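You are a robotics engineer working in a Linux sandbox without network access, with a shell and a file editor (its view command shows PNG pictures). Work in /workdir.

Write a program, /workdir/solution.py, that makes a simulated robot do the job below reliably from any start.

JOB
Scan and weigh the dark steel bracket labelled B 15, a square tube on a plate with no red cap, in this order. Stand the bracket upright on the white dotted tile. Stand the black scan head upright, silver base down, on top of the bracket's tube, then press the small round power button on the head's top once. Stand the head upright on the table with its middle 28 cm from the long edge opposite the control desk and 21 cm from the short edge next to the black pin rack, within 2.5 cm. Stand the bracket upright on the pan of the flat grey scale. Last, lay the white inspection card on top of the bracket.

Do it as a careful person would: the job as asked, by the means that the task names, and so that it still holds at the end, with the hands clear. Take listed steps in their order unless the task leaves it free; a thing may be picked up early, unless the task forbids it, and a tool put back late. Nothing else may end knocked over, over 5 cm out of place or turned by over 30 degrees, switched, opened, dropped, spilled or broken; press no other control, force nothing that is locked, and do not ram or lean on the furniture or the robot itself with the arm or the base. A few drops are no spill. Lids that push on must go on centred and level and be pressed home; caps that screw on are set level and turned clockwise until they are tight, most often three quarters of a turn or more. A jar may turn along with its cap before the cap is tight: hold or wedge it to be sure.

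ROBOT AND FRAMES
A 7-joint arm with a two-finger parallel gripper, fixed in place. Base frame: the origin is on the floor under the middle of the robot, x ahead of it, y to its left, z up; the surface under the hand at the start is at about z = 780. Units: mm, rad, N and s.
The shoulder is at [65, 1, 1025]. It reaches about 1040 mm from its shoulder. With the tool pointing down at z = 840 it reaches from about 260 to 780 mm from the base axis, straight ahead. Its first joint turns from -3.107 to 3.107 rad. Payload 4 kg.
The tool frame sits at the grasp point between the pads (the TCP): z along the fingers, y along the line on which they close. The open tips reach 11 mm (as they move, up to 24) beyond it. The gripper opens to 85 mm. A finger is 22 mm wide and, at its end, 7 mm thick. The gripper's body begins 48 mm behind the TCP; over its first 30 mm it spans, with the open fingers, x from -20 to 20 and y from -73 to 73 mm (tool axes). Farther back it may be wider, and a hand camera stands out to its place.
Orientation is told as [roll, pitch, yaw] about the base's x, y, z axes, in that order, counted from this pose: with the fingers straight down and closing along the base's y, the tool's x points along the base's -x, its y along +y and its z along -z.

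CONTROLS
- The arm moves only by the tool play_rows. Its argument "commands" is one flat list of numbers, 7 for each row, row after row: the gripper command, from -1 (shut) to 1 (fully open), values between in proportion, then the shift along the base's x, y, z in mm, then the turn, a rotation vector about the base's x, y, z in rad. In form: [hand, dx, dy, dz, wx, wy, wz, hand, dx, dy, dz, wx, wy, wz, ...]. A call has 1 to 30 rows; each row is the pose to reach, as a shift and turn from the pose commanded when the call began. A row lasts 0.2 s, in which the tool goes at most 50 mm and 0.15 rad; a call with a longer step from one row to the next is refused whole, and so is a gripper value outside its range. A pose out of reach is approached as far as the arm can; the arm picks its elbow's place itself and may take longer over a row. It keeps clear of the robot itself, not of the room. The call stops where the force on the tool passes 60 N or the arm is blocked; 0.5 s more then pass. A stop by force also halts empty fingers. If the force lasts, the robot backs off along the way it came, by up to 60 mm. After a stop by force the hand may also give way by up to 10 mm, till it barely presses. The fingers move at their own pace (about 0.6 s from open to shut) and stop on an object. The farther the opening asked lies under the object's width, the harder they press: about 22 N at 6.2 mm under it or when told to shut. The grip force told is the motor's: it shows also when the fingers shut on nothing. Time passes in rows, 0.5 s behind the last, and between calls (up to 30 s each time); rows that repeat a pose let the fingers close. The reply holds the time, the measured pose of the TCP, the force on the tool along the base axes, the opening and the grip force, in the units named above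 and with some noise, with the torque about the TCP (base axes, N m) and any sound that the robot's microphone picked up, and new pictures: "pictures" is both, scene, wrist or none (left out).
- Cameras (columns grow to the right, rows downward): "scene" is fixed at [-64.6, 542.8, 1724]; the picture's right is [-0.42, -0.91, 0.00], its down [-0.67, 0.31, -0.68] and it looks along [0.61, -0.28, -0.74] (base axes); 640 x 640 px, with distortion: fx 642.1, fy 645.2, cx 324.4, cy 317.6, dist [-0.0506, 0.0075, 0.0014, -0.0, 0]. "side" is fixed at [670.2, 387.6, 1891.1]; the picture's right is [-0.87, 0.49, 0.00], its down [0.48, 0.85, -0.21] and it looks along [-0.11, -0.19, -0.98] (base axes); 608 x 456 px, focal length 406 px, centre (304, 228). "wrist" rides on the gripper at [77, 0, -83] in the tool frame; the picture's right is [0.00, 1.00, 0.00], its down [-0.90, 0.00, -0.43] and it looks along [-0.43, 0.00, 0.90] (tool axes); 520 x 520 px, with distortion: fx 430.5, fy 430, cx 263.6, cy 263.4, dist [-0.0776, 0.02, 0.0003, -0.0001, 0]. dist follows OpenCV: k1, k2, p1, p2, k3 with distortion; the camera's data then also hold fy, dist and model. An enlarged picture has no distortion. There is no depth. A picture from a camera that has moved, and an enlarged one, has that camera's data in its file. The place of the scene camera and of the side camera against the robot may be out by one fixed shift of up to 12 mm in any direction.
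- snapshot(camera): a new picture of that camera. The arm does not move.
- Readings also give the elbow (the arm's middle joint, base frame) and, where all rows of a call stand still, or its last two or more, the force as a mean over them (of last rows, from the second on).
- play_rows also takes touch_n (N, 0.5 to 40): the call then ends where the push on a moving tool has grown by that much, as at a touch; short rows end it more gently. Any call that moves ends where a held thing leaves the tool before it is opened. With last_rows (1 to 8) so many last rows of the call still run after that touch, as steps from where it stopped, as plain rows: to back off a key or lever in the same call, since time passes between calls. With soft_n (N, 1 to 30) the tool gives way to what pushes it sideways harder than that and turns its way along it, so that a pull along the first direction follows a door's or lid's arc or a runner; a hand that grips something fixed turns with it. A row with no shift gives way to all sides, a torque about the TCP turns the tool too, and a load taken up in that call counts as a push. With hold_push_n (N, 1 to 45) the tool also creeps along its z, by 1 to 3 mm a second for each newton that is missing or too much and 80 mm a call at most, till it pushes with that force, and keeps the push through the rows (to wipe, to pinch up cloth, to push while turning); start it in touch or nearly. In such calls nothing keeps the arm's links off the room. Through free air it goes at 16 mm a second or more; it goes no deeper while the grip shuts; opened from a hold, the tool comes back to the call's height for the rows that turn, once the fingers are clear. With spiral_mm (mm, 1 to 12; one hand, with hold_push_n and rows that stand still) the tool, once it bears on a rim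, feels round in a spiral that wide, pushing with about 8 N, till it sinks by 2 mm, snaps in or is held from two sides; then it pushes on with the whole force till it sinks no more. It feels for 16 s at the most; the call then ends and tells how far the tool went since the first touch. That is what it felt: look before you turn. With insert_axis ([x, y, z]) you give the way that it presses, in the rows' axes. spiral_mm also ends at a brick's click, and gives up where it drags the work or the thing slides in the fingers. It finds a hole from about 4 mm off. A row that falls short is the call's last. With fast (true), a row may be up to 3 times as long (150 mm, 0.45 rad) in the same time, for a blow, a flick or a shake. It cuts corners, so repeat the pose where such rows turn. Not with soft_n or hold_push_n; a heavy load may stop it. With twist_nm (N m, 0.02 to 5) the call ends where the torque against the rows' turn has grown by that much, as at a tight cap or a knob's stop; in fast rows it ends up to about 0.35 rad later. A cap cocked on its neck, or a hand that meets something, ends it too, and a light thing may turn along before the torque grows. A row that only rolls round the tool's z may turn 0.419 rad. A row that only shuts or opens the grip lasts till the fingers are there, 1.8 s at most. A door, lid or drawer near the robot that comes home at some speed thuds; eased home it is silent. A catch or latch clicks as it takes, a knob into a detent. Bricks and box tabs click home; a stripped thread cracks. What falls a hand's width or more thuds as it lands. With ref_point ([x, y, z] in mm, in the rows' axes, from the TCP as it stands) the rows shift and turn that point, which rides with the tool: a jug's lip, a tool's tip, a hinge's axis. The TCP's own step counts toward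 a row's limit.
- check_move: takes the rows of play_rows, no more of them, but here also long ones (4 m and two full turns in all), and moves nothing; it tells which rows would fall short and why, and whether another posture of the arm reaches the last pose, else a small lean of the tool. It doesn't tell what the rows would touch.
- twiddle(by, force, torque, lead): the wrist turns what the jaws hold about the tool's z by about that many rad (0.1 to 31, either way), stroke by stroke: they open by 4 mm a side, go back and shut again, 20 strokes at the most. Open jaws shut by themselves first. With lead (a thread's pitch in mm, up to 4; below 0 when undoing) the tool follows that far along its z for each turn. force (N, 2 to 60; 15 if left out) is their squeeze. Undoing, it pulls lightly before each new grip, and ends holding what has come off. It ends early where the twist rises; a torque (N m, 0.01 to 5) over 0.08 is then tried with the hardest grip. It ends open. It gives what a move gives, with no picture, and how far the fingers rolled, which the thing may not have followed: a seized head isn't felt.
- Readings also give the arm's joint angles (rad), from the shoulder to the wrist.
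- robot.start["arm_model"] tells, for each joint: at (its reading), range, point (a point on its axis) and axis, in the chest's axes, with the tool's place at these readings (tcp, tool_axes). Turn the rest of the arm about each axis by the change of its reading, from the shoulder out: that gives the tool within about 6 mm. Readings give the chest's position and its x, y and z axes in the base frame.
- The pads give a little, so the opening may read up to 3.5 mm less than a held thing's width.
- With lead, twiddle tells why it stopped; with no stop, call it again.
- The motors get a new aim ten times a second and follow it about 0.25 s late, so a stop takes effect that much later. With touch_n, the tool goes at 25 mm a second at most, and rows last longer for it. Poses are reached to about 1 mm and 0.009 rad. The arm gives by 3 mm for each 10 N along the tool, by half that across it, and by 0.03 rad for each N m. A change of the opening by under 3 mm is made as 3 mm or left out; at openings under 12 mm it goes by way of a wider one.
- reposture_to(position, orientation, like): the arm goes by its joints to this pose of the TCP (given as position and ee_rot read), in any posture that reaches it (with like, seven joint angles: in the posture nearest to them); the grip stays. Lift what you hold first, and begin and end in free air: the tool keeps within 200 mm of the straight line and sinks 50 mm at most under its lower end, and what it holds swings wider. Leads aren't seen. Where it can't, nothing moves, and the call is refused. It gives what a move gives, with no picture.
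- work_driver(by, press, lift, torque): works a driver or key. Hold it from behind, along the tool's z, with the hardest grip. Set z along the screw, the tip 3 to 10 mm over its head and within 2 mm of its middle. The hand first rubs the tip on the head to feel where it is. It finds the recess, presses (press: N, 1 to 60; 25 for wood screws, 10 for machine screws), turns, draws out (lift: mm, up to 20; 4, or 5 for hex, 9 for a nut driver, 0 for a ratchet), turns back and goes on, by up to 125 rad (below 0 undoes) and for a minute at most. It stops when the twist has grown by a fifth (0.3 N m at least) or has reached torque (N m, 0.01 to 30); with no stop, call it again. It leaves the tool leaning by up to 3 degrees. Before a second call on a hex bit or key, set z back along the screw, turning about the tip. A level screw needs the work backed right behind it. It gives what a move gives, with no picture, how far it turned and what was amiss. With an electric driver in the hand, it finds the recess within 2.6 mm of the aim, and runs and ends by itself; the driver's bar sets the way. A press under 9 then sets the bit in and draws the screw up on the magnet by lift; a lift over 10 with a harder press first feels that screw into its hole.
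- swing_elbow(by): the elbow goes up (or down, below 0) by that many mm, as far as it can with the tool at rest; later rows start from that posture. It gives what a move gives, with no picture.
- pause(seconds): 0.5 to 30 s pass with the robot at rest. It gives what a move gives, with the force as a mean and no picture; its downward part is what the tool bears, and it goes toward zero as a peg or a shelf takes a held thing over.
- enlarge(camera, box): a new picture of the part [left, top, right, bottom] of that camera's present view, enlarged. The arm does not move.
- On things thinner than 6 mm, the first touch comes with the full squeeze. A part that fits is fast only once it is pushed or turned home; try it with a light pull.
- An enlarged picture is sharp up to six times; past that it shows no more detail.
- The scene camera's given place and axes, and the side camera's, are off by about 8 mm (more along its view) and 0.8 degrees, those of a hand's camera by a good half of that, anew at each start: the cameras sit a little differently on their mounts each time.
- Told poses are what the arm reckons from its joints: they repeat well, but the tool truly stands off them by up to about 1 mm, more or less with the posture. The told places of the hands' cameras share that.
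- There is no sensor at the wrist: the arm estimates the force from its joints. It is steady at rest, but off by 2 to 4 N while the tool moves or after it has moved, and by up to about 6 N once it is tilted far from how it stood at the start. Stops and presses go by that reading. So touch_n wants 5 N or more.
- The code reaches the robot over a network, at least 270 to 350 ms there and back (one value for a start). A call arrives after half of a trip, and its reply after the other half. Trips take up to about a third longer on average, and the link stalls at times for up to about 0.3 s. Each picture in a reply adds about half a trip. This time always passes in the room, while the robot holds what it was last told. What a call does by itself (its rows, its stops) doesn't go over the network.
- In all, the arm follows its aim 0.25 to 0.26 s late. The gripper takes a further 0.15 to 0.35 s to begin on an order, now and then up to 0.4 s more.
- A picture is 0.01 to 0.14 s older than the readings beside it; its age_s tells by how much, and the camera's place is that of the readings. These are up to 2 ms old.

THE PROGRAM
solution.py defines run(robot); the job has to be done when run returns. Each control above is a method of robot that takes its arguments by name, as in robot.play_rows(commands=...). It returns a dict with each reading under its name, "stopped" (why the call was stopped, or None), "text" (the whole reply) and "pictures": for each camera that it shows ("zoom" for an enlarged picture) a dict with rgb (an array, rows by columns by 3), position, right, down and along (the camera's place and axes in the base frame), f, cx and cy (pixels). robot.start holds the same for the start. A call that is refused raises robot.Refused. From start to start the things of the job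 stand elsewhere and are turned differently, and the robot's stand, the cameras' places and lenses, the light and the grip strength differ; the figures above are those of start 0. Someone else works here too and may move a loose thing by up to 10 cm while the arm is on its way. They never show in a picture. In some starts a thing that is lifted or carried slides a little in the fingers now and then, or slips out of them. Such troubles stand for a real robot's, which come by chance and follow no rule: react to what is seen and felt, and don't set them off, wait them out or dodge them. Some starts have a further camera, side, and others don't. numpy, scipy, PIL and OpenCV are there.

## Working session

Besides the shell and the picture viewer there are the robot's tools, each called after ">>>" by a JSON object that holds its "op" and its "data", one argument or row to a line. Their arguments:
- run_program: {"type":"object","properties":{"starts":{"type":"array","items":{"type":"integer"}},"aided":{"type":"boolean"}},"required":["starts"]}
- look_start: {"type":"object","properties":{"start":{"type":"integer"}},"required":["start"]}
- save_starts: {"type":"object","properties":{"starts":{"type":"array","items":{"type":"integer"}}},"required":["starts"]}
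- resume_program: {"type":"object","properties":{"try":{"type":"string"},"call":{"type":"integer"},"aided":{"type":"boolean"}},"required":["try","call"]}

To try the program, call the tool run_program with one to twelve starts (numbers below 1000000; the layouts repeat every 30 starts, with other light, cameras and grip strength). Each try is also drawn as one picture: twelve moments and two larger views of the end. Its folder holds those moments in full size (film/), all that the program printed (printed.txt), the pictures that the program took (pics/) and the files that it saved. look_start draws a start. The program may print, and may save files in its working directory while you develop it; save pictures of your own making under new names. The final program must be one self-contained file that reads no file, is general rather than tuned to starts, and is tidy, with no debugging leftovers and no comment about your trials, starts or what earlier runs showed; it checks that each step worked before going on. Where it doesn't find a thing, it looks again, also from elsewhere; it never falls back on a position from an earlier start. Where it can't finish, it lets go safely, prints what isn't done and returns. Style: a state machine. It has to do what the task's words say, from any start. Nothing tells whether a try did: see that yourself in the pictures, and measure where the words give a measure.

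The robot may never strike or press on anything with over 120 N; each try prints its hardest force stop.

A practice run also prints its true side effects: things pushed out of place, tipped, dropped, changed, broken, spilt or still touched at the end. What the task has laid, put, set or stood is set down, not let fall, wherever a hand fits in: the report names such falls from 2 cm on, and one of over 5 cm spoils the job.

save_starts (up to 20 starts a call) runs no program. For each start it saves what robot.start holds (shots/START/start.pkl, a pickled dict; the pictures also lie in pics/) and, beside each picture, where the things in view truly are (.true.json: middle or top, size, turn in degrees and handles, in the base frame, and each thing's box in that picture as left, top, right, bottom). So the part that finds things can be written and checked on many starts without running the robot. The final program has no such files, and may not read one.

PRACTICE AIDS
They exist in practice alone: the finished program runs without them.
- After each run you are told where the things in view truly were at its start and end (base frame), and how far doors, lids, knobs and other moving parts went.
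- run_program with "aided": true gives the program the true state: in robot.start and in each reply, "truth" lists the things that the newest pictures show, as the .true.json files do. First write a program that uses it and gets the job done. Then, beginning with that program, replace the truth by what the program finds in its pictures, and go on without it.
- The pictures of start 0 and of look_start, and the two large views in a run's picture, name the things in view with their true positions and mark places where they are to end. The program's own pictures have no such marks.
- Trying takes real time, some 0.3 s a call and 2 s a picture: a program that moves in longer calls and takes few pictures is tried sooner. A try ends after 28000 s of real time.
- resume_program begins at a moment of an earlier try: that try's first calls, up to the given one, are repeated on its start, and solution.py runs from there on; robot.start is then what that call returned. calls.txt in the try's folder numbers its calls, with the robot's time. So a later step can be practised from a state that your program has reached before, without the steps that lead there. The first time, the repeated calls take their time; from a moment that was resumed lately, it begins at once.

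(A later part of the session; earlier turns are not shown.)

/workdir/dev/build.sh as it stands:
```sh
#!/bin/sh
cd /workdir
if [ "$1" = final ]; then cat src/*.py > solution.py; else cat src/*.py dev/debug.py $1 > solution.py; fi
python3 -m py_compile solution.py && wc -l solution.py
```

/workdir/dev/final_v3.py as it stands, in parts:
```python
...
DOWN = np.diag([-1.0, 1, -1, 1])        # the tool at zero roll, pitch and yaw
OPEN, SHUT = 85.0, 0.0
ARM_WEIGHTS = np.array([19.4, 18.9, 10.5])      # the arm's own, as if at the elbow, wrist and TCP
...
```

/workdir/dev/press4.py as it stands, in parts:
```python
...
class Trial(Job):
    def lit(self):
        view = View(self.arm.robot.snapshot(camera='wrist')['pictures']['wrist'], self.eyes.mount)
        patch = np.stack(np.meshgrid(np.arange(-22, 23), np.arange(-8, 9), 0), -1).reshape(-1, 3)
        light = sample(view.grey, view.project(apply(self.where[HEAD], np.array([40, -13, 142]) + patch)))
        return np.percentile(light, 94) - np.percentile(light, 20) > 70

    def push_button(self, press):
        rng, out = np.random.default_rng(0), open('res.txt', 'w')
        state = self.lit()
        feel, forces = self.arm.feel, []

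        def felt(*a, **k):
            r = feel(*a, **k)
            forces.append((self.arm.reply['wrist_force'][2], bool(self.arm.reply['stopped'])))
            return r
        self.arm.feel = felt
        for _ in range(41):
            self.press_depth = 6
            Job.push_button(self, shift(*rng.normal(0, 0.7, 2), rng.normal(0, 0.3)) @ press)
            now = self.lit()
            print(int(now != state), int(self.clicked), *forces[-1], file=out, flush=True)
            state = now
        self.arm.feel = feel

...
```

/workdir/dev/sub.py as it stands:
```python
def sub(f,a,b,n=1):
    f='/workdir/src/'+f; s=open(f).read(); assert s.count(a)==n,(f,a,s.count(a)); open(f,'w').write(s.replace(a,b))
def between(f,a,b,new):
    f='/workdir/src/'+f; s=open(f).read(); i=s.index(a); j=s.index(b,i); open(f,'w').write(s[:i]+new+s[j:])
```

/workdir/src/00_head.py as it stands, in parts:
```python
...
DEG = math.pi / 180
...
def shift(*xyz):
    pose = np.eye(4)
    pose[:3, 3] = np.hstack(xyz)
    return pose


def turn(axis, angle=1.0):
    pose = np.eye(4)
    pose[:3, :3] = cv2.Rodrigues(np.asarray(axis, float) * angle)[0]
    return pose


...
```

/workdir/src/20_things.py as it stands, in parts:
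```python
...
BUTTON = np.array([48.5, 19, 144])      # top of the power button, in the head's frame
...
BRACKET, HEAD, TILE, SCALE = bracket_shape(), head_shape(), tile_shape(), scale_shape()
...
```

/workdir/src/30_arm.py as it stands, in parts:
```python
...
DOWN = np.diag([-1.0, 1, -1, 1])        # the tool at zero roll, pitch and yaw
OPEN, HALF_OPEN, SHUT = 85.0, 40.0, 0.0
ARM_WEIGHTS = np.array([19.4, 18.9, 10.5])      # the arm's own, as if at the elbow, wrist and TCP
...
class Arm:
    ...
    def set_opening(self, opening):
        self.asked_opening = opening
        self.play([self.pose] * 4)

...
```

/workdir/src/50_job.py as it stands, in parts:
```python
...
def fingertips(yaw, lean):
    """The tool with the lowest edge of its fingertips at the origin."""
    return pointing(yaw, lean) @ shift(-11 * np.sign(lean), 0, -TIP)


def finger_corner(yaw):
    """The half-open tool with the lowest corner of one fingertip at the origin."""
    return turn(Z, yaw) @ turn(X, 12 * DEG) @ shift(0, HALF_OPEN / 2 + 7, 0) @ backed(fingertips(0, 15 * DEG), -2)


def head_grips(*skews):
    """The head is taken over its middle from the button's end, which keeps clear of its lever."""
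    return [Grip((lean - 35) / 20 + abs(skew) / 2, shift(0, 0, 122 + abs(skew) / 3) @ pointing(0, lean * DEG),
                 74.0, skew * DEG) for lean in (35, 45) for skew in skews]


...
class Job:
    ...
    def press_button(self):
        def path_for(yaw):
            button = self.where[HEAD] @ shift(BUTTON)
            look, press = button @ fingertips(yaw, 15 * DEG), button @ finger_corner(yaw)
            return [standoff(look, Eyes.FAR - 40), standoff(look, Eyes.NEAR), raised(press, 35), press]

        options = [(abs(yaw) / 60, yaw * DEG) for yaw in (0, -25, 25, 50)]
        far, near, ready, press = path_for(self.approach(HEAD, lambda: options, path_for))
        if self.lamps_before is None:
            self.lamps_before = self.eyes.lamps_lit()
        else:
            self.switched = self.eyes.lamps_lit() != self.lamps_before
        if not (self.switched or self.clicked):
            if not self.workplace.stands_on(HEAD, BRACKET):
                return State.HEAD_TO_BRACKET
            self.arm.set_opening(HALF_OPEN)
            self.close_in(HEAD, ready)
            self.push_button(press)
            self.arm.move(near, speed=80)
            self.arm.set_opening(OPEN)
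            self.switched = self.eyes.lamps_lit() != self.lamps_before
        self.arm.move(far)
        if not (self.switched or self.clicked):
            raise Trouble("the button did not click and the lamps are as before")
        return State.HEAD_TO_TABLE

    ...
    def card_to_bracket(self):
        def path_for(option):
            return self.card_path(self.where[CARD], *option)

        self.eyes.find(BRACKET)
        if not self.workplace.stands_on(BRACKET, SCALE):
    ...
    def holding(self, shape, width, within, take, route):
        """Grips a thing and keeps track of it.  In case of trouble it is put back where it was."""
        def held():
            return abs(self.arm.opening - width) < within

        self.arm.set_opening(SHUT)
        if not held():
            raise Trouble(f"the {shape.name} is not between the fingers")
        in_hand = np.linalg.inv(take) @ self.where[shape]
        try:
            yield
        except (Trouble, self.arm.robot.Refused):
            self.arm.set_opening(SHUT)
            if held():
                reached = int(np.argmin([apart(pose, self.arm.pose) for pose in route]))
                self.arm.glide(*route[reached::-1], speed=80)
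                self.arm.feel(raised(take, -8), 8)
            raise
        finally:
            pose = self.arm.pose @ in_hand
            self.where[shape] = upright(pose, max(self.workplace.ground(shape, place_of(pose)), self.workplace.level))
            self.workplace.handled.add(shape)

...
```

>>> {"op": "run_program", "data": {
  "starts": [7707,7702,1213,1216,7706,2,110,4501],
  "aided": false
}}

```text
start 7707: the program ran to its end; ended at 909 s after 457 calls; force stops 0; side effects: none; picture: runs/046_start7707/film.png
truly, at the start (base frame, mm): welded bracket middle [610.0, -125.0, 815.0], turned 25.0 degrees; calibration tile middle [543.0, 189.0, 788.0], turned -178.0 degrees; black scan head middle [818.0, 42.0, 868.0], turned -90.0 degrees; scan head power button middle [837.0, -6.0, 923.0], slid to -0.0 (shut 0.0, open 2.0); welding table top top [715.0, 340.0, 780.0], turned 180.0 degrees; parts scale pan top [696.0, 262.0, 798.0], turned 180.0 degrees; index card middle [560.0, 633.0, 781.0], turned -53.0 degrees
truly, at the end (base frame, mm): welded bracket middle [544.0, 199.0, 831.0], turned 85.0 degrees; calibration tile middle [544.0, 189.0, 788.0], turned -178.0 degrees; black scan head middle [542.0, 196.0, 954.0], turned -90.0 degrees; scan head power button middle [561.0, 147.0, 1009.0], slid to -0.0 (shut 0.0, open 2.0); welding table top top [715.0, 340.0, 780.0], turned 180.0 degrees; parts scale pan top [696.0, 262.0, 798.0], turned 180.0 degrees; index card middle [560.0, 633.0, 781.0], turned -53.0 degrees; pack catch lever middle [542.0, 207.0, 1050.0], turned to 0.0 degrees (shut 0.0, open 90.0); battery pack middle [542.0, 234.0, 1025.0], turned -90.0 degrees; parts scale middle [696.0, 280.0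, 789.0], turned 180.0 degrees; parts scale tare button middle [641.0, 366.0, 799.0], slid to -0.0 (shut 0.0, open 2.0)
truly, parts that move: scan head power button slides from 0 (shut) to 2 (open) mm: -0 at the start, -0 to 1.5 on the way, -0 at the end; parts scale tare button slides from 0 (shut) to 2 (open) mm: -0 at the start, -0 to -0 on the way, -0 at the end; pack catch lever turns from 0 (shut) to 90 (open) degrees: 0 at the start, 0 to 0 on the way, 0 at the end; emergency stop button slides from 0 (shut) to 8 (open) mm: 0 at the start, 0 to 0 on the way, 0 at the end; near clamp arm turns from 0 (shut) to 55 (open) degrees: -0.3 at the start, -0.3 to -0.3 on the way, -0.3 at the end; reset button slides from 0 (shut) to 4 (open) mm: -0 at the start, -0 to -0 on the way, -0 at the end; hatch down button slides from 0 (shut) to 4 (open) mm: -0 at the start, -0 to -0 on the way, -0 at the end; hatch up button slides from 0 (shut) to 4 (open) mm: -0 at the start, -0 to -0 on the way, -0 at the end

start 7702: the program ran to its end; ended at 901 s after 439 calls; force stops 0; side effects: none; picture: runs/046_start7702/film.png
truly, at the start (base frame, mm): welded bracket middle [435.0, -26.0, 815.0], turned -26.0 degrees; calibration tile middle [474.0, 317.0, 788.0], turned -125.0 degrees; black scan head middle [640.0, 188.0, 868.0], turned -90.0 degrees; scan head power button middle [659.0, 140.0, 923.0], slid to -0.0 (shut 0.0, open 2.0); welding table top top [665.0, 390.0, 780.0], turned 180.0 degrees; parts scale pan top [700.0, 409.0, 798.0], turned 180.0 degrees; index card middle [518.0, 528.0, 781.0], turned 44.0 degrees
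truly, at the end (base frame, mm): welded bracket middle [482.0, 315.0, 831.0], turned -25.0 degrees; calibration tile middle [475.0, 319.0, 788.0], turned -124.0 degrees; black scan head middle [477.0, 325.0, 954.0], turned -119.0 degrees; scan head power button middle [470.0, 273.0, 1009.0], slid to -0.0 (shut 0.0, open 2.0); welding table top top [665.0, 390.0, 780.0], turned 180.0 degrees; parts scale pan top [700.0, 409.0, 798.0], turned 180.0 degrees; index card middle [518.0, 528.0, 781.0], turned 44.0 degrees; pack catch lever middle [482.0, 334.0, 1050.0], turned to 0.0 degrees (shut 0.0, open 90.0); battery pack middle [495.0, 358.0, 1025.0], turned -119.0 degrees; parts scale middle [700.0, 427.0, 789.0], turned 180.0 degrees; parts scale tare button middle [645.0, 513.0, 799.0], slid to -0.0 (shut 0.0, open 2.0)
truly, parts that move: scan head power button slides from 0 (shut) to 2 (open) mm: -0 at the start, -0 to 1.5 on the way, -0 at the end; pack catch lever turns from 0 (shut) to 90 (open) degrees: 0 at the start, 0 to 0 on the way, 0 at the end; parts scale tare button slides from 0 (shut) to 2 (open) mm: -0 at the start, -0 to -0 on the way, -0 at the end; emergency stop button slides from 0 (shut) to 8 (open) mm: 0 at the start, 0 to 0 on the way, 0 at the end; reset button slides from 0 (shut) to 4 (open) mm: -0 at the start, -0 to -0 on the way, -0 at the end; near clamp lever turns from 0 (shut) to 90 (open) degrees: 0 at the start, 0 to 0 on the way, 0 at the end; far clamp lever turns from 0 (shut) to 90 (open) degrees: 0 at the start, 0 to 0 on the way, 0 at the end; near clamp arm turns from 0 (shut) to 55 (open) degrees: -0.3 at the start, -0.3 to -0.3 on the way, -0.3 at the end

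start 1213: the program ran to its end; ended at 915 s after 460 calls; force stops 0; side effects: none; picture: runs/046_start1213/film.png
truly, at the start (base frame, mm): welded bracket middle [347.0, 203.0, 815.0], turned 170.0 degrees; calibration tile middle [510.0, 113.0, 788.0], turned 68.0 degrees; black scan head middle [734.0, -7.0, 868.0], turned -90.0 degrees; scan head power button middle [753.0, -56.0, 923.0], slid to -0.0 (shut 0.0, open 2.0); welding table top top [715.0, 390.0, 780.0], turned -180.0 degrees; parts scale pan top [750.0, 250.0, 798.0], turned -180.0 degrees; index card middle [537.0, 340.0, 781.0], turned 24.0 degrees
truly, at the end (base frame, mm): welded bracket middle [502.0, 115.0, 831.0], turned 170.0 degrees; calibration tile middle [510.0, 113.0, 788.0], turned 68.0 degrees; black scan head middle [512.0, 118.0, 954.0], turned -120.0 degrees; scan head power button middle [503.0, 66.0, 1009.0], slid to -0.0 (shut 0.0, open 2.0); welding table top top [715.0, 390.0, 780.0], turned -180.0 degrees; parts scale pan top [750.0, 250.0, 798.0], turned -180.0 degrees; index card middle [537.0, 340.0, 781.0], turned 24.0 degrees; pack catch lever middle [517.0, 127.0, 1050.0], turned to 0.0 degrees (shut 0.0, open 90.0); battery pack middle [531.0, 151.0, 1025.0], turned -120.0 degrees; parts scale middle [750.0, 268.0, 789.0], turned -180.0 degrees
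truly, parts that move: scan head power button slides from 0 (shut) to 2 (open) mm: -0 at the start, -0 to 1.5 on the way, -0 at the end; pack catch lever turns from 0 (shut) to 90 (open) degrees: 0 at the start, 0 to 0 on the way, 0 at the end; parts scale tare button slides from 0 (shut) to 2 (open) mm: -0 at the start, -0 to -0 on the way, -0 at the end; near clamp arm turns from 0 (shut) to 55 (open) degrees: -0.3 at the start, -0.3 to -0.3 on the way, -0.3 at the end; emergency stop button slides from 0 (shut) to 8 (open) mm: 0 at the start, 0 to 0 on the way, 0 at the end; reset button slides from 0 (shut) to 4 (open) mm: -0 at the start, -0 to -0 on the way, -0 at the end; far clamp lever turns from 0 (shut) to 90 (open) degrees: 0 at the start, 0 to 0 on the way, 0 at the end

start 1216: the program ran to its end; ended at 871 s after 440 calls; force stops 0; side effects: none; picture: runs/046_start1216/film.png
truly, at the start (base frame, mm): welded bracket middle [323.0, 150.0, 815.0], turned -44.0 degrees; calibration tile middle [391.0, 413.0, 788.0], turned 153.0 degrees; black scan head middle [683.0, 108.0, 868.0], turned -90.0 degrees; scan head power button middle [702.0, 60.0, 923.0], slid to -0.0 (shut 0.0, open 2.0); welding table top top [665.0, 440.0, 780.0], turned 180.0 degrees; parts scale pan top [669.0, 362.0, 798.0], turned 180.0 degrees; index card middle [540.0, 579.0, 781.0], turned -65.0 degrees; pack catch lever middle [683.0, 119.0, 964.0], turned to 0.0 degrees (shut 0.0, open 90.0); battery pack middle [683.0, 146.0, 939.0], turned -90.0 degrees
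truly, at the end (base frame, mm): welded bracket middle [397.0, 408.0, 831.0], turned -44.0 degrees; calibration tile middle [391.0, 414.0, 788.0], turned 153.0 degrees; black scan head middle [385.0, 418.0, 954.0], turned -60.0 degrees; scan head power button middle [426.0, 386.0, 1009.0], slid to -0.0 (shut 0.0, open 2.0); welding table top top [665.0, 440.0, 780.0], turned 180.0 degrees; parts scale pan top [669.0, 362.0, 798.0], turned 180.0 degrees; index card middle [540.0, 579.0, 781.0], turned -65.0 degrees; pack catch lever middle [380.0, 427.0, 1050.0], turned to 0.0 degrees (shut 0.0, open 90.0); battery pack middle [366.0, 451.0, 1025.0], turned -60.0 degrees; parts scale tare button middle [614.0, 466.0, 799.0], slid to -0.0 (shut 0.0, open 2.0); parts scale middle [669.0, 380.0, 789.0], turned 180.0 degrees
truly, parts that move: scan head power button slides from 0 (shut) to 2 (open) mm: -0 at the start, -0 to 1.5 on the way, -0 at the end; pack catch lever turns from 0 (shut) to 90 (open) degrees: 0 at the start, 0 to 0 on the way, 0 at the end; parts scale tare button slides from 0 (shut) to 2 (open) mm: -0 at the start, -0 to -0 on the way, -0 at the end; emergency stop button slides from 0 (shut) to 8 (open) mm: 0 at the start, 0 to 0 on the way, 0 at the end; near clamp arm turns from 0 (shut) to 55 (open) degrees: -0.3 at the start, -0.3 to -0.3 on the way, -0.3 at the end; reset button slides from 0 (shut) to 4 (open) mm: -0 at the start, -0 to -0 on the way, -0 at the end; far clamp lever turns from 0 (shut) to 90 (open) degrees: 0 at the start, 0 to 0 on the way, 0 at the end; near clamp lever turns from 0 (shut) to 90 (open) degrees: 0 at the start, 0 to 0 on the way, 0 at the end

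start 7706: the program ran to its end; ended at 946 s after 458 calls; force stops 0; side effects: none; picture: runs/046_start7706/film.png
truly, at the start (base frame, mm): welded bracket middle [482.0, 89.0, 815.0], turned 35.0 degrees; calibration tile middle [505.0, 537.0, 788.0], turned 110.0 degrees; black scan head middle [762.0, 145.0, 868.0], turned -90.0 degrees; scan head power button middle [781.0, 97.0, 923.0], slid to -0.0 (shut 0.0, open 2.0); welding table top top [715.0, 440.0, 780.0], turned 180.0 degrees; parts scale pan top [750.0, 450.0, 798.0], turned 180.0 degrees; index card middle [507.0, 360.0, 781.0], turned 177.0 degrees
truly, at the end (base frame, mm): welded bracket middle [513.0, 542.0, 831.0], turned 34.0 degrees; calibration tile middle [505.0, 537.0, 788.0], turned 110.0 degrees; black scan head middle [509.0, 547.0, 954.0], turned -121.0 degrees; scan head power button middle [500.0, 495.0, 1009.0], slid to -0.0 (shut 0.0, open 2.0); welding table top top [715.0, 440.0, 780.0], turned 180.0 degrees; parts scale pan top [750.0, 450.0, 798.0], turned 180.0 degrees; index card middle [507.0, 360.0, 781.0], turned 177.0 degrees; pack catch lever middle [514.0, 556.0, 1050.0], turned to 0.0 degrees (shut 0.0, open 90.0); battery pack middle [528.0, 579.0, 1025.0], turned -121.0 degrees; parts scale tare button middle [695.0, 554.0, 799.0], slid to -0.0 (shut 0.0, open 2.0); parts scale middle [750.0, 468.0, 789.0], turned 180.0 degrees
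truly, parts that move: scan head power button slides from 0 (shut) to 2 (open) mm: -0 at the start, -0 to 1.5 on the way, -0 at the end; parts scale tare button slides from 0 (shut) to 2 (open) mm: -0 at the start, -0 to -0 on the way, -0 at the end; pack catch lever turns from 0 (shut) to 90 (open) degrees: 0 at the start, 0 to 0 on the way, 0 at the end; emergency stop button slides from 0 (shut) to 8 (open) mm: 0 at the start, 0 to 0 on the way, 0 at the end; reset button slides from 0 (shut) to 4 (open) mm: -0 at the start, -0 to -0 on the way, -0 at the end; near clamp arm turns from 0 (shut) to 55 (open) degrees: -0.3 at the start, -0.3 to -0.3 on the way, -0.3 at the end; hatch down button slides from 0 (shut) to 4 (open) mm: -0 at the start, -0 to -0 on the way, -0 at the end; near clamp lever turns from 0 (shut) to 90 (open) degrees: 0 at the start, 0 to 0 on the way, 0 at the end

start 2: the program ran to its end; ended at 935 s after 474 calls; force stops 0; side effects: none; picture: runs/046_start2/film.png
truly, at the start (base frame, mm): welded bracket middle [305.0, 55.0, 815.0], turned 114.0 degrees; calibration tile middle [521.0, 180.0, 788.0], turned 94.0 degrees; black scan head middle [716.0, -22.0, 868.0], turned -90.0 degrees; scan head power button middle [735.0, -70.0, 923.0], slid to -0.0 (shut 0.0, open 2.0); welding table top top [665.0, 340.0, 780.0], turned 180.0 degrees; parts scale pan top [700.0, 186.0, 798.0], turned 180.0 degrees; index card middle [562.0, 502.0, 781.0], turned 144.0 degrees; pack catch lever middle [716.0, -11.0, 964.0], turned to 0.0 degrees (shut 0.0, open 90.0); battery pack middle [716.0, 16.0, 939.0], turned -90.0 degrees
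truly, at the end (base frame, mm): welded bracket middle [515.0, 180.0, 831.0], turned 175.0 degrees; calibration tile middle [522.0, 181.0, 788.0], turned 94.0 degrees; black scan head middle [522.0, 183.0, 954.0], turned -89.0 degrees; scan head power button middle [542.0, 135.0, 1009.0], slid to -0.0 (shut 0.0, open 2.0); welding table top top [665.0, 340.0, 780.0], turned 180.0 degrees; parts scale pan top [700.0, 186.0, 798.0], turned 180.0 degrees; index card middle [562.0, 502.0, 781.0], turned 144.0 degrees; pack catch lever middle [522.0, 194.0, 1050.0], turned to 0.0 degrees (shut 0.0, open 90.0); battery pack middle [521.0, 221.0, 1025.0], turned -89.0 degrees; parts scale middle [700.0, 204.0, 789.0], turned 180.0 degrees; parts scale tare button middle [645.0, 290.0, 799.0], slid to -0.0 (shut 0.0, open 2.0); large go gauge pin middle [805.0, -80.0, 817.0], turned 180.0 degrees
truly, parts that move: scan head power button slides from 0 (shut) to 2 (open) mm: -0 at the start, -0 to 1.5 on the way, -0 at the end; pack catch lever turns from 0 (shut) to 90 (open) degrees: 0 at the start, 0 to 0 on the way, 0 at the end; parts scale tare button slides from 0 (shut) to 2 (open) mm: -0 at the start, -0 to -0 on the way, -0 at the end; emergency stop button slides from 0 (shut) to 8 (open) mm: 0 at the start, 0 to 0 on the way, 0 at the end; near clamp arm turns from 0 (shut) to 55 (open) degrees: -0.3 at the start, -0.3 to -0.3 on the way, -0.3 at the end; reset button slides from 0 (shut) to 4 (open) mm: -0 at the start, -0 to -0 on the way, -0 at the end; far clamp lever turns from 0 (shut) to 90 (open) degrees: 0 at the start, 0 to 0 on the way, 0 at the end; near clamp lever turns from 0 (shut) to 90 (open) degrees: 0 at the start, 0 to 0 on the way, 0 at the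 end

start 110: the program ran to its end; ended at 981 s after 487 calls; force stops 0; side effects: none; picture: runs/046_start110/film.png
truly, at the start (base frame, mm): welded bracket middle [504.0, 135.0, 815.0], turned 19.0 degrees; calibration tile middle [508.0, 439.0, 788.0], turned -115.0 degrees; black scan head middle [773.0, -10.0, 868.0], turned -90.0 degrees; scan head power button middle [792.0, -58.0, 923.0], slid to -0.0 (shut 0.0, open 2.0); welding table top top [715.0, 340.0, 780.0], turned 180.0 degrees; parts scale pan top [698.0, 262.0, 798.0], turned 180.0 degrees; index card middle [566.0, 563.0, 781.0], turned 8.0 degrees
truly, at the end (base frame, mm): welded bracket middle [515.0, 442.0, 831.0], turned 14.0 degrees; calibration tile middle [508.0, 439.0, 788.0], turned -115.0 degrees; black scan head middle [505.0, 444.0, 954.0], turned -90.0 degrees; scan head power button middle [524.0, 396.0, 1009.0], slid to -0.0 (shut 0.0, open 2.0); welding table top top [715.0, 340.0, 780.0], turned 180.0 degrees; parts scale pan top [698.0, 262.0, 798.0], turned 180.0 degrees; index card middle [566.0, 563.0, 781.0], turned 8.0 degrees; pack catch lever middle [505.0, 455.0, 1050.0], turned to 0.0 degrees (shut 0.0, open 90.0); battery pack middle [505.0, 482.0, 1025.0], turned -90.0 degrees; parts scale tare button middle [643.0, 366.0, 799.0], slid to -0.0 (shut 0.0, open 2.0); parts scale middle [698.0, 280.0, 789.0], turned 180.0 degrees; marker pen middle [728.0, 600.0, 789.0], turned 180.0 degrees
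truly, parts that move: scan head power button slides from 0 (shut) to 2 (open) mm: -0 at the start, -0 to 1.5 on the way, -0 at the end; parts scale tare button slides from 0 (shut) to 2 (open) mm: -0 at the start, -0 to -0 on the way, -0 at the end; pack catch lever turns from 0 (shut) to 90 (open) degrees: 0 at the start, 0 to 0 on the way, 0 at the end; emergency stop button slides from 0 (shut) to 8 (open) mm: 0 at the start, 0 to 0 on the way, 0 at the end; reset button slides from 0 (shut) to 4 (open) mm: -0 at the start, -0 to -0 on the way, -0 at the end; hatch down button slides from 0 (shut) to 4 (open) mm: -0 at the start, -0 to -0 on the way, -0 at the end; near clamp arm turns from 0 (shut) to 55 (open) degrees: -0.3 at the start, -0.3 to -0.3 on the way, -0.3 at the end; far clamp lever turns from 0 (shut) to 90 (open) degrees: 0 at the start, 0 to 0 on the way, 0 at the end
Could not stand the bracket on the tile: the bracket is not where it was seen.
Could not stand the bracket on the tile: a move was cut short (stopped in row 11: the held thing left the tool

start 4501: the program ran to its end; ended at 964 s after 457 calls; force stops 0; side effects: none; picture: runs/046_start4501/film.png
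truly, at the start (base frame, mm): welded bracket middle [344.0, 61.0, 815.0], turned -143.0 degrees; calibration tile middle [576.0, 48.0, 788.0], turned -163.0 degrees; black scan head middle [788.0, -83.0, 868.0], turned -90.0 degrees; scan head power button middle [807.0, -131.0, 923.0], slid to -0.0 (shut 0.0, open 2.0); welding table top top [665.0, 190.0, 780.0], turned 180.0 degrees; parts scale pan top [700.0, 242.0, 798.0], turned 180.0 degrees; index card middle [664.0, 489.0, 781.0], turned 32.0 degrees
truly, at the end (base frame, mm): welded bracket middle [569.0, 44.0, 831.0], turned -143.0 degrees; calibration tile middle [576.0, 48.0, 788.0], turned -163.0 degrees; black scan head middle [577.0, 57.0, 954.0], turned -120.0 degrees; scan head power button middle [569.0, 5.0, 1009.0], slid to -0.0 (shut 0.0, open 2.0); welding table top top [665.0, 190.0, 780.0], turned 180.0 degrees; parts scale pan top [700.0, 242.0, 798.0], turned 180.0 degrees; index card middle [664.0, 489.0, 781.0], turned 32.0 degrees; pack catch lever middle [583.0, 66.0, 1050.0], turned to 0.0 degrees (shut 0.0, open 90.0); battery pack middle [596.0, 89.0, 1025.0], turned -120.0 degrees; parts scale middle [700.0, 260.0, 789.0], turned 180.0 degrees; large go gauge pin middle [805.0, -230.0, 817.0], turned 180.0 degrees; emergency stop button middle [920.0, 135.0, 870.0], slid to 0.0 (shut 0.0, open 8.0)
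truly, parts that move: scan head power button slides from 0 (shut) to 2 (open) mm: -0 at the start, -0 to 1.5 on the way, -0 at the end; pack catch lever turns from 0 (shut) to 90 (open) degrees: 0 at the start, 0 to 0 on the way, 0 at the end; emergency stop button slides from 0 (shut) to 8 (open) mm: 0 at the start, 0 to 0 on the way, 0 at the end; parts scale tare button slides from 0 (shut) to 2 (open) mm: -0 at the start, -0 to -0 on the way, -0 at the end; reset button slides from 0 (shut) to 4 (open) mm: -0 at the start, -0 to -0 on the way, -0 at the end; hatch down button slides from 0 (shut) to 4 (open) mm: -0 at the start, -0 to -0 on the way, -0 at the end; near clamp arm turns from 0 (shut) to 55 (open) degrees: -0.3 at the start, -0.3 to -0.3 on the way, -0.3 at the end; far clamp lever turns from 0 (shut) to 90 (open) degrees: 0 at the start, 0 to 0 on the way, 0 at the end
```

```bash
cd /workdir; for d in runs/046_*; do python3 - $d <<'E'
import sys,numpy as np
d=sys.argv[1]
for l in open(d+'/res.txt'):
    w=l.split(); v=np.array(w[5:],float); th=(v.min()+v.max())/2; s=v>th
    print(d[-9:],*w[:5],''.join(str(int(a)) for a in s[1:]!=s[:-1]),v[~s].max(),v[s].min())
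E
done
```

```text
_start110 one65 0 45 5.3 9.7 111111111111111111111111111111111111111111111 63.0 151.0
_start110 shut65 0 45 5.1 10.2 111111111111111111111111111111111111111111111 59.0 164.0
start1213 one65 0 45 7.5 13.1 111111111111111111111111111111111111111111111 36.0 137.0
start1213 shut65 0 45 6.9 12.4 111111111111111111111111111111111111111111111 47.0 135.0
start1216 one65 0 45 7.7 13.0 111111111111111111111111111111111111111111111 99.0 163.0
start1216 shut65 0 45 7.2 11.9 111111111111111111111111111111111111111111111 97.0 172.0
46_start2 one65 -25 45 9.3 14.5 111111111111111111111111111111111111111111111 37.0 161.0
46_start2 shut65 -25 45 8.4 13.0 111111111111111111111111111111111111111111111 58.0 166.0
start4501 one65 -25 45 3.0 7.5 111111111111111111111111111111111111111111111 8.0 150.0
start4501 shut65 -25 45 2.1 6.7 111111111111111111111111111111111111111111111 19.0 147.0
start7702 one65 0 45 11.2 15.7 111111011111111111111111111111111111111111111 28.0 151.0
start7702 shut65 0 45 11.2 16.6 111111111111111111111111111111111111111111111 48.0 162.0
start7706 one65 25 45 2.0 6.5 111111111111111110111111111111111111111110111 76.0 105.0
start7706 shut65 25 45 1.6 5.9 111111111111111111111111111111111111111111111 64.0 104.0
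start7707 one65 -50 45 4.7 8.5 111111111111111111111111111111111111111111111 6.0 154.0
start7707 shut65 -50 45 4.5 8.9 111111111111111111111111111111111111111111111 48.0 137.0
```

```bash
cd /workdir; head -1 runs/046_start7706/res.txt; head -1 runs/046_start7702/res.txt
```

```text
one65 25 45 2.0 6.5 119 76 105 68 122 39 110 54 122 61 111 51 113 55 116 74 116 39 54 120 45 120 61 115 63 118 49 111 64 116 50 125 65 116 52 113 45 120 45 120 66 113 121 67 124 51
one65 0 45 11.2 15.7 167 24 162 8 153 14 154 172 17 155 21 160 16 154 12 163 9 152 12 152 19 168 9 173 14 166 9 151 7 178 28 159 7 156 5 161 18 159 15 159 10 164 17 158 3 154
```

```bash
cd /workdir; cp -r src /tmp/src_halfopen; python3 - <<'E'
import sys; sys.path.insert(0,'dev')
from sub import *
between('50_job.py','def finger_corner(yaw):','def head_grips','''def finger_corner(yaw, lean):
    """The shut tool, rolled a little, with the lowest corner of its fingertips at the origin."""
    return turn(Z, yaw) @ turn(X, -12 * DEG) @ shift(0, -7, 0) @ fingertips(0, lean)


''')
sub('30_arm.py','OPEN, HALF_OPEN, SHUT = 85.0, 40.0, 0.0','OPEN, SHUT = 85.0, 0.0')
sub('50_job.py','set_opening(HALF_OPEN)','set_opening(SHUT)')
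sub('50_job.py','''        def path_for(yaw):
            button = self.where[HEAD] @ shift(BUTTON)
            look, press = button @ fingertips(yaw, 15 * DEG), button @ finger_corner(yaw)
''','''        def path_for(option):
            button = self.where[HEAD] @ shift(BUTTON)
            look, press = button @ fingertips(option[0], 15 * DEG), button @ finger_corner(*option)
''')
sub('50_job.py','''        options = [(abs(yaw) / 60, yaw * DEG) for yaw in (0, -25, 25, 50)]
''','''        # The fingers are steadiest when they press with their side, so the hand leans far over.
        options = [(abs(yaw) / 60 + (65 - lean) / 10, (yaw * DEG, lean * DEG))
                   for yaw in (0, -25, 25, -50) for lean in (65, 45, 20)]
''')
E
sed -i 's/range(41)/range(91)/; s/return np.percentile(light, 94) - np.percentile(light, 20) > 70/return np.percentile(light, 94) - np.percentile(light, 20)/; s/print(int(now != state), /print(int(now), /; s/default_rng(0)/default_rng(2)/' dev/press4.py; sh dev/build.sh dev/press4.py; sed -n 5,36p dev/press4.py
```

```text
1612 solution.py
    def lit(self):
        view = View(self.arm.robot.snapshot(camera='wrist')['pictures']['wrist'], self.eyes.mount)
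        patch = np.stack(np.meshgrid(np.arange(-22, 23), np.arange(-8, 9), 0), -1).reshape(-1, 3)
        light = sample(view.grey, view.project(apply(self.where[HEAD], np.array([40, -13, 142]) + patch)))
        return np.percentile(light, 94) - np.percentile(light, 20)

    def push_button(self, press):
        rng, out = np.random.default_rng(2), open('res.txt', 'w')
        state = self.lit()
        feel, forces = self.arm.feel, []

        def felt(*a, **k):
            r = feel(*a, **k)
            forces.append((self.arm.reply['wrist_force'][2], bool(self.arm.reply['stopped'])))
            return r
        self.arm.feel = felt
        for _ in range(91):
            self.press_depth = 6
            Job.push_button(self, shift(*rng.normal(0, 0.7, 2), rng.normal(0, 0.3)) @ press)
            now = self.lit()
            print(int(now), int(self.clicked), *forces[-1], file=out, flush=True)
            state = now
        self.arm.feel = feel

    def head_to_table(self):
        print('switched', self.switched, 'before', self.lamps_before)
        return State.DONE


def _run(robot):
    Trial(robot).run()
```

>>> {"op": "run_program", "data": {
  "starts": [7707,7702,7706,7700,7704,7715,4508,1219],
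  "aided": false
}}

```text
start 7707: the program ran to its end; ended at 915 s after 461 calls; force stops 0; side effects: none; picture: runs/047_start7707/film.png
truly, at the start (base frame, mm): welded bracket middle [610.0, -125.0, 815.0], turned 25.0 degrees; calibration tile middle [543.0, 189.0, 788.0], turned -178.0 degrees; black scan head middle [818.0, 42.0, 868.0], turned -90.0 degrees; scan head power button middle [837.0, -6.0, 923.0], slid to -0.0 (shut 0.0, open 2.0); welding table top top [715.0, 340.0, 780.0], turned 180.0 degrees; parts scale pan top [696.0, 262.0, 798.0], turned 180.0 degrees; index card middle [560.0, 633.0, 781.0], turned -53.0 degrees
truly, at the end (base frame, mm): welded bracket middle [544.0, 198.0, 831.0], turned 84.0 degrees; calibration tile middle [544.0, 189.0, 788.0], turned -178.0 degrees; black scan head middle [542.0, 194.0, 954.0], turned -90.0 degrees; scan head power button middle [561.0, 145.0, 1009.0], slid to -0.0 (shut 0.0, open 2.0); welding table top top [715.0, 340.0, 780.0], turned 180.0 degrees; parts scale pan top [696.0, 262.0, 798.0], turned 180.0 degrees; index card middle [560.0, 633.0, 781.0], turned -53.0 degrees; pack catch lever middle [542.0, 205.0, 1050.0], turned to 0.0 degrees (shut 0.0, open 90.0); battery pack middle [542.0, 232.0, 1025.0], turned -90.0 degrees
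truly, parts that move: scan head power button slides from 0 (shut) to 2 (open) mm: -0 at the start, -0 to 1.5 on the way, -0 at the end; parts scale tare button slides from 0 (shut) to 2 (open) mm: -0 at the start, -0 to -0 on the way, -0 at the end; pack catch lever turns from 0 (shut) to 90 (open) degrees: 0 at the start, 0 to 0 on the way, 0 at the end; emergency stop button slides from 0 (shut) to 8 (open) mm: 0 at the start, 0 to 0 on the way, 0 at the end; near clamp arm turns from 0 (shut) to 55 (open) degrees: -0.3 at the start, -0.3 to -0.3 on the way, -0.3 at the end; reset button slides from 0 (shut) to 4 (open) mm: -0 at the start, -0 to -0 on the way, -0 at the end; hatch down button slides from 0 (shut) to 4 (open) mm: -0 at the start, -0 to -0 on the way, -0 at the end; hatch up button slides from 0 (shut) to 4 (open) mm: -0 at the start, -0 to -0 on the way, -0 at the end
The job is done.

start 7702: the program ran to its end; ended at 922 s after 443 calls; force stops 0; side effects: none; picture: runs/047_start7702/film.png
truly, at the start (base frame, mm): welded bracket middle [435.0, -26.0, 815.0], turned -26.0 degrees; calibration tile middle [474.0, 317.0, 788.0], turned -125.0 degrees; black scan head middle [640.0, 188.0, 868.0], turned -90.0 degrees; scan head power button middle [659.0, 140.0, 923.0], slid to -0.0 (shut 0.0, open 2.0); welding table top top [665.0, 390.0, 780.0], turned 180.0 degrees; parts scale pan top [700.0, 409.0, 798.0], turned 180.0 degrees; index card middle [518.0, 528.0, 781.0], turned 44.0 degrees
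truly, at the end (base frame, mm): welded bracket middle [481.0, 313.0, 831.0], turned -26.0 degrees; calibration tile middle [474.0, 318.0, 788.0], turned -125.0 degrees; black scan head middle [474.0, 321.0, 954.0], turned -119.0 degrees; scan head power button middle [467.0, 270.0, 1009.0], slid to -0.0 (shut 0.0, open 2.0); welding table top top [665.0, 390.0, 780.0], turned 180.0 degrees; parts scale pan top [700.0, 409.0, 798.0], turned 180.0 degrees; index card middle [518.0, 528.0, 781.0], turned 44.0 degrees; pack catch lever middle [480.0, 331.0, 1050.0], turned to 0.0 degrees (shut 0.0, open 90.0); battery pack middle [493.0, 355.0, 1025.0], turned -119.0 degrees
truly, parts that move: scan head power button slides from 0 (shut) to 2 (open) mm: -0 at the start, -0 to 1.5 on the way, -0 at the end; pack catch lever turns from 0 (shut) to 90 (open) degrees: 0 at the start, 0 to 0 on the way, 0 at the end; parts scale tare button slides from 0 (shut) to 2 (open) mm: -0 at the start, -0 to -0 on the way, -0 at the end; emergency stop button slides from 0 (shut) to 8 (open) mm: 0 at the start, 0 to 0 on the way, 0 at the end; reset button slides from 0 (shut) to 4 (open) mm: -0 at the start, -0 to -0 on the way, -0 at the end; near clamp lever turns from 0 (shut) to 90 (open) degrees: 0 at the start, 0 to 0 on the way, 0 at the end; far clamp lever turns from 0 (shut) to 90 (open) degrees: 0 at the start, 0 to 0 on the way, 0 at the end; near clamp arm turns from 0 (shut) to 55 (open) degrees: -0.3 at the start, -0.3 to -0.3 on the way, -0.3 at the end

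start 7706: the program ran to its end; ended at 957 s after 462 calls; force stops 0; side effects: none; picture: runs/047_start7706/film.png
truly, at the start (base frame, mm): welded bracket middle [482.0, 89.0, 815.0], turned 35.0 degrees; calibration tile middle [505.0, 537.0, 788.0], turned 110.0 degrees; black scan head middle [762.0, 145.0, 868.0], turned -90.0 degrees; scan head power button middle [781.0, 97.0, 923.0], slid to -0.0 (shut 0.0, open 2.0); welding table top top [715.0, 440.0, 780.0], turned 180.0 degrees; parts scale pan top [750.0, 450.0, 798.0], turned 180.0 degrees; index card middle [507.0, 360.0, 781.0], turned 177.0 degrees
truly, at the end (base frame, mm): welded bracket middle [513.0, 542.0, 831.0], turned 34.0 degrees; calibration tile middle [505.0, 537.0, 788.0], turned 110.0 degrees; black scan head middle [509.0, 548.0, 954.0], turned -120.0 degrees; scan head power button middle [501.0, 496.0, 1009.0], slid to -0.0 (shut 0.0, open 2.0); welding table top top [715.0, 440.0, 780.0], turned 180.0 degrees; parts scale pan top [750.0, 450.0, 798.0], turned 180.0 degrees; index card middle [507.0, 360.0, 781.0], turned 177.0 degrees; pack catch lever middle [514.0, 557.0, 1050.0], turned to 0.0 degrees (shut 0.0, open 90.0); battery pack middle [528.0, 581.0, 1025.0], turned -120.0 degrees
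truly, parts that move: scan head power button slides from 0 (shut) to 2 (open) mm: -0 at the start, -0 to 1.5 on the way, -0 at the end; parts scale tare button slides from 0 (shut) to 2 (open) mm: -0 at the start, -0 to -0 on the way, -0 at the end; pack catch lever turns from 0 (shut) to 90 (open) degrees: 0 at the start, 0 to 0 on the way, 0 at the end; emergency stop button slides from 0 (shut) to 8 (open) mm: 0 at the start, 0 to 0 on the way, 0 at the end; reset button slides from 0 (shut) to 4 (open) mm: -0 at the start, -0 to -0 on the way, -0 at the end; near clamp arm turns from 0 (shut) to 55 (open) degrees: -0.3 at the start, -0.3 to -0.3 on the way, -0.3 at the end; hatch down button slides from 0 (shut) to 4 (open) mm: -0 at the start, -0 to -0 on the way, -0 at the end; near clamp lever turns from 0 (shut) to 90 (open) degrees: 0 at the start, 0 to 0 on the way, 0 at the end

start 7700: the program ran to its end; ended at 915 s after 463 calls; force stops 0; side effects: none; picture: runs/047_start7700/film.png
truly, at the start (base frame, mm): welded bracket middle [504.0, 135.0, 815.0], turned 19.0 degrees; calibration tile middle [508.0, 439.0, 788.0], turned -115.0 degrees; black scan head middle [773.0, -10.0, 868.0], turned -90.0 degrees; scan head power button middle [792.0, -58.0, 923.0], slid to -0.0 (shut 0.0, open 2.0); welding table top top [715.0, 340.0, 780.0], turned 180.0 degrees; parts scale pan top [698.0, 262.0, 798.0], turned 180.0 degrees; index card middle [566.0, 563.0, 781.0], turned 8.0 degrees
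truly, at the end (base frame, mm): welded bracket middle [516.0, 441.0, 831.0], turned 18.0 degrees; calibration tile middle [509.0, 439.0, 788.0], turned -115.0 degrees; black scan head middle [510.0, 445.0, 954.0], turned -120.0 degrees; scan head power button middle [502.0, 393.0, 1009.0], slid to -0.0 (shut 0.0, open 2.0); welding table top top [715.0, 340.0, 780.0], turned 180.0 degrees; parts scale pan top [698.0, 262.0, 798.0], turned 180.0 degrees; index card middle [566.0, 563.0, 781.0], turned 8.0 degrees; pack catch lever middle [516.0, 454.0, 1050.0], turned to 0.0 degrees (shut 0.0, open 90.0); battery pack middle [529.0, 478.0, 1025.0], turned -120.0 degrees
truly, parts that move: scan head power button slides from 0 (shut) to 2 (open) mm: -0 at the start, -0 to 1.5 on the way, -0 at the end; parts scale tare button slides from 0 (shut) to 2 (open) mm: -0 at the start, -0 to -0 on the way, -0 at the end; pack catch lever turns from 0 (shut) to 90 (open) degrees: 0 at the start, 0 to 0 on the way, 0 at the end; emergency stop button slides from 0 (shut) to 8 (open) mm: 0 at the start, 0 to 0 on the way, 0 at the end; reset button slides from 0 (shut) to 4 (open) mm: -0 at the start, -0 to -0 on the way, -0 at the end; hatch down button slides from 0 (shut) to 4 (open) mm: -0 at the start, -0 to -0 on the way, -0 at the end; near clamp arm turns from 0 (shut) to 55 (open) degrees: -0.3 at the start, -0.3 to -0.3 on the way, -0.3 at the end; far clamp lever turns from 0 (shut) to 90 (open) degrees: 0 at the start, 0 to 0 on the way, 0 at the end

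start 7704: the program ran to its end; ended at 856 s after 443 calls; force stops 0; side effects: none; picture: runs/047_start7704/film.png
truly, at the start (base frame, mm): welded bracket middle [430.0, -73.0, 815.0], turned 2.0 degrees; calibration tile middle [390.0, 173.0, 788.0], turned 123.0 degrees; black scan head middle [643.0, 62.0, 868.0], turned -90.0 degrees; scan head power button middle [662.0, 14.0, 923.0], slid to -0.0 (shut 0.0, open 2.0); welding table top top [615.0, 390.0, 780.0], turned 180.0 degrees; parts scale pan top [697.0, 312.0, 798.0], turned 180.0 degrees; index card middle [555.0, 276.0, 781.0], turned 87.0 degrees; pack catch lever middle [643.0, 73.0, 964.0], turned to 0.0 degrees (shut 0.0, open 90.0); battery pack middle [643.0, 100.0, 939.0], turned -90.0 degrees
truly, at the end (base frame, mm): welded bracket middle [398.0, 173.0, 831.0], turned 2.0 degrees; calibration tile middle [390.0, 173.0, 788.0], turned 123.0 degrees; black scan head middle [388.0, 178.0, 954.0], turned -88.0 degrees; scan head power button middle [408.0, 130.0, 1009.0], slid to -0.0 (shut 0.0, open 2.0); welding table top top [615.0, 390.0, 780.0], turned 180.0 degrees; parts scale pan top [697.0, 312.0, 798.0], turned 180.0 degrees; index card middle [555.0, 276.0, 781.0], turned 87.0 degrees; pack catch lever middle [387.0, 189.0, 1050.0], turned to 0.0 degrees (shut 0.0, open 90.0); battery pack middle [387.0, 216.0, 1025.0], turned -88.0 degrees
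truly, parts that move: scan head power button slides from 0 (shut) to 2 (open) mm: -0 at the start, -0 to 1.5 on the way, -0 at the end; pack catch lever turns from 0 (shut) to 90 (open) degrees: 0 at the start, 0 to 0 on the way, 0 at the end; parts scale tare button slides from 0 (shut) to 2 (open) mm: -0 at the start, -0 to -0 on the way, -0 at the end; near clamp arm turns from 0 (shut) to 55 (open) degrees: -0.3 at the start, -0.3 to -0.3 on the way, -0.3 at the end; emergency stop button slides from 0 (shut) to 8 (open) mm: 0 at the start, 0 to 0 on the way, 0 at the end; reset button slides from 0 (shut) to 4 (open) mm: -0 at the start, -0 to -0 on the way, -0 at the end; far clamp lever turns from 0 (shut) to 90 (open) degrees: 0 at the start, 0 to 0 on the way, 0 at the end; near clamp lever turns from 0 (shut) to 90 (open) degrees: 0 at the start, 0 to 0 on the way, 0 at the end
The job is done.

start 7715: the program ran to its end; ended at 865 s after 444 calls; force stops 0; side effects: none; picture: runs/047_start7715/film.png
truly, at the start (base frame, mm): welded bracket middle [508.0, -88.0, 815.0], turned 111.0 degrees; calibration tile middle [266.0, 182.0, 788.0], turned -100.0 degrees; black scan head middle [583.0, 101.0, 868.0], turned -90.0 degrees; scan head power button middle [602.0, 53.0, 923.0], slid to -0.0 (shut 0.0, open 2.0); welding table top top [665.0, 390.0, 780.0], turned 180.0 degrees; parts scale pan top [648.0, 312.0, 798.0], turned 180.0 degrees; index card middle [478.0, 289.0, 781.0], turned -13.0 degrees; pack catch lever middle [583.0, 112.0, 964.0], turned to 0.0 degrees (shut 0.0, open 90.0); battery pack middle [583.0, 139.0, 939.0], turned -90.0 degrees
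truly, at the end (base frame, mm): welded bracket middle [263.0, 192.0, 831.0], turned 111.0 degrees; calibration tile middle [266.0, 182.0, 788.0], turned -100.0 degrees; black scan head middle [262.0, 186.0, 954.0], turned -60.0 degrees; scan head power button middle [302.0, 154.0, 1009.0], slid to -0.0 (shut 0.0, open 2.0); welding table top top [665.0, 390.0, 780.0], turned 180.0 degrees; parts scale pan top [648.0, 312.0, 798.0], turned 180.0 degrees; index card middle [478.0, 289.0, 781.0], turned -13.0 degrees; pack catch lever middle [256.0, 196.0, 1050.0], turned to 0.0 degrees (shut 0.0, open 90.0); battery pack middle [243.0, 219.0, 1025.0], turned -60.0 degrees
truly, parts that move: scan head power button slides from 0 (shut) to 2 (open) mm: -0 at the start, -0 to 1.5 on the way, -0 at the end; pack catch lever turns from 0 (shut) to 90 (open) degrees: 0 at the start, 0 to 0 on the way, 0 at the end; parts scale tare button slides from 0 (shut) to 2 (open) mm: -0 at the start, -0 to -0 on the way, -0 at the end; emergency stop button slides from 0 (shut) to 8 (open) mm: 0 at the start, 0 to 0 on the way, 0 at the end; reset button slides from 0 (shut) to 4 (open) mm: -0 at the start, -0 to -0 on the way, -0 at the end; far clamp lever turns from 0 (shut) to 90 (open) degrees: 0 at the start, 0 to 0 on the way, 0 at the end; near clamp lever turns from 0 (shut) to 90 (open) degrees: 0 at the start, 0 to 0 on the way, 0 at the end

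start 4508: the program ran to its end; ended at 930 s after 462 calls; force stops 0; side effects: none; picture: runs/047_start4508/film.png
truly, at the start (base frame, mm): welded bracket middle [556.0, -40.0, 815.0], turned 19.0 degrees; calibration tile middle [504.0, 488.0, 788.0], turned -21.0 degrees; black scan head middle [747.0, -5.0, 868.0], turned -90.0 degrees; scan head power button middle [766.0, -53.0, 923.0], slid to -0.0 (shut 0.0, open 2.0); welding table top top [715.0, 390.0, 780.0], turned 180.0 degrees; parts scale pan top [750.0, 379.0, 798.0], turned 180.0 degrees; index card middle [576.0, 308.0, 781.0], turned -24.0 degrees
truly, at the end (base frame, mm): welded bracket middle [512.0, 490.0, 831.0], turned 19.0 degrees; calibration tile middle [504.0, 488.0, 788.0], turned -21.0 degrees; black scan head middle [502.0, 493.0, 954.0], turned -90.0 degrees; scan head power button middle [520.0, 445.0, 1009.0], slid to -0.0 (shut 0.0, open 2.0); welding table top top [715.0, 390.0, 780.0], turned 180.0 degrees; parts scale pan top [750.0, 379.0, 798.0], turned 180.0 degrees; index card middle [576.0, 308.0, 781.0], turned -24.0 degrees; pack catch lever middle [502.0, 504.0, 1050.0], turned to 0.0 degrees (shut 0.0, open 90.0); battery pack middle [502.0, 531.0, 1025.0], turned -90.0 degrees
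truly, parts that move: scan head power button slides from 0 (shut) to 2 (open) mm: -0 at the start, -0 to 1.5 on the way, -0 at the end; parts scale tare button slides from 0 (shut) to 2 (open) mm: -0 at the start, -0 to -0 on the way, -0 at the end; emergency stop button slides from 0 (shut) to 8 (open) mm: 0 at the start, 0 to 0 on the way, 0 at the end; pack catch lever turns from 0 (shut) to 90 (open) degrees: 0 at the start, 0 to 0 on the way, 0 at the end; reset button slides from 0 (shut) to 4 (open) mm: -0 at the start, -0 to -0 on the way, -0 at the end; near clamp arm turns from 0 (shut) to 55 (open) degrees: -0.3 at the start, -0.3 to -0.3 on the way, -0.3 at the end; hatch down button slides from 0 (shut) to 4 (open) mm: -0 at the start, -0 to -0 on the way, -0 at the end; near clamp lever turns from 0 (shut) to 90 (open) degrees: 0 at the start, 0 to 0 on the way, 0 at the end

start 1219: the program ran to its end; ended at 957 s after 478 calls; force stops 0; side effects: calibration tile was pushed out of place; picture: runs/047_start1219/film.png
truly, at the start (base frame, mm): welded bracket middle [354.0, 35.0, 815.0], turned -2.0 degrees; calibration tile middle [270.0, 284.0, 788.0], turned 56.0 degrees; black scan head middle [611.0, 180.0, 868.0], turned -90.0 degrees; scan head power button middle [630.0, 132.0, 923.0], slid to -0.0 (shut 0.0, open 2.0); welding table top top [665.0, 390.0, 780.0], turned 180.0 degrees; parts scale pan top [700.0, 378.0, 798.0], turned 180.0 degrees; index card middle [544.0, 598.0, 781.0], turned 137.0 degrees; pack catch lever middle [611.0, 191.0, 964.0], turned to 0.0 degrees (shut 0.0, open 90.0); battery pack middle [611.0, 218.0, 939.0], turned -90.0 degrees
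truly, at the end (base frame, mm): welded bracket middle [268.0, 388.0, 831.0], turned -3.0 degrees; calibration tile middle [259.0, 387.0, 788.0], turned 78.0 degrees; black scan head middle [258.0, 392.0, 954.0], turned -90.0 degrees; scan head power button middle [277.0, 344.0, 1009.0], slid to -0.0 (shut 0.0, open 2.0); welding table top top [665.0, 390.0, 780.0], turned 180.0 degrees; parts scale pan top [700.0, 378.0, 798.0], turned 180.0 degrees; index card middle [544.0, 598.0, 781.0], turned 137.0 degrees; pack catch lever middle [258.0, 403.0, 1050.0], turned to 0.0 degrees (shut 0.0, open 90.0); battery pack middle [258.0, 430.0, 1025.0], turned -90.0 degrees
truly, parts that move: scan head power button slides from 0 (shut) to 2 (open) mm: -0 at the start, -0 to 1.5 on the way, -0 at the end; pack catch lever turns from 0 (shut) to 90 (open) degrees: 0 at the start, 0 to 0 on the way, 0 at the end; parts scale tare button slides from 0 (shut) to 2 (open) mm: -0 at the start, -0 to -0 on the way, -0 at the end; near clamp arm turns from 0 (shut) to 55 (open) degrees: -0.3 at the start, -0.3 to -0.3 on the way, -0.3 at the end; emergency stop button slides from 0 (shut) to 8 (open) mm: 0 at the start, 0 to 0 on the way, 0 at the end; reset button slides from 0 (shut) to 4 (open) mm: -0 at the start, -0 to -0 on the way, -0 at the end; far clamp lever turns from 0 (shut) to 90 (open) degrees: 0 at the start, 0 to 0 on the way, 0 at the end; hatch down button slides from 0 (shut) to 4 (open) mm: -0 at the start, -0 to -0 on the way, -0 at the end
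Could not stand the bracket on the tile: the bracket stands off its place.
The job is done.
```

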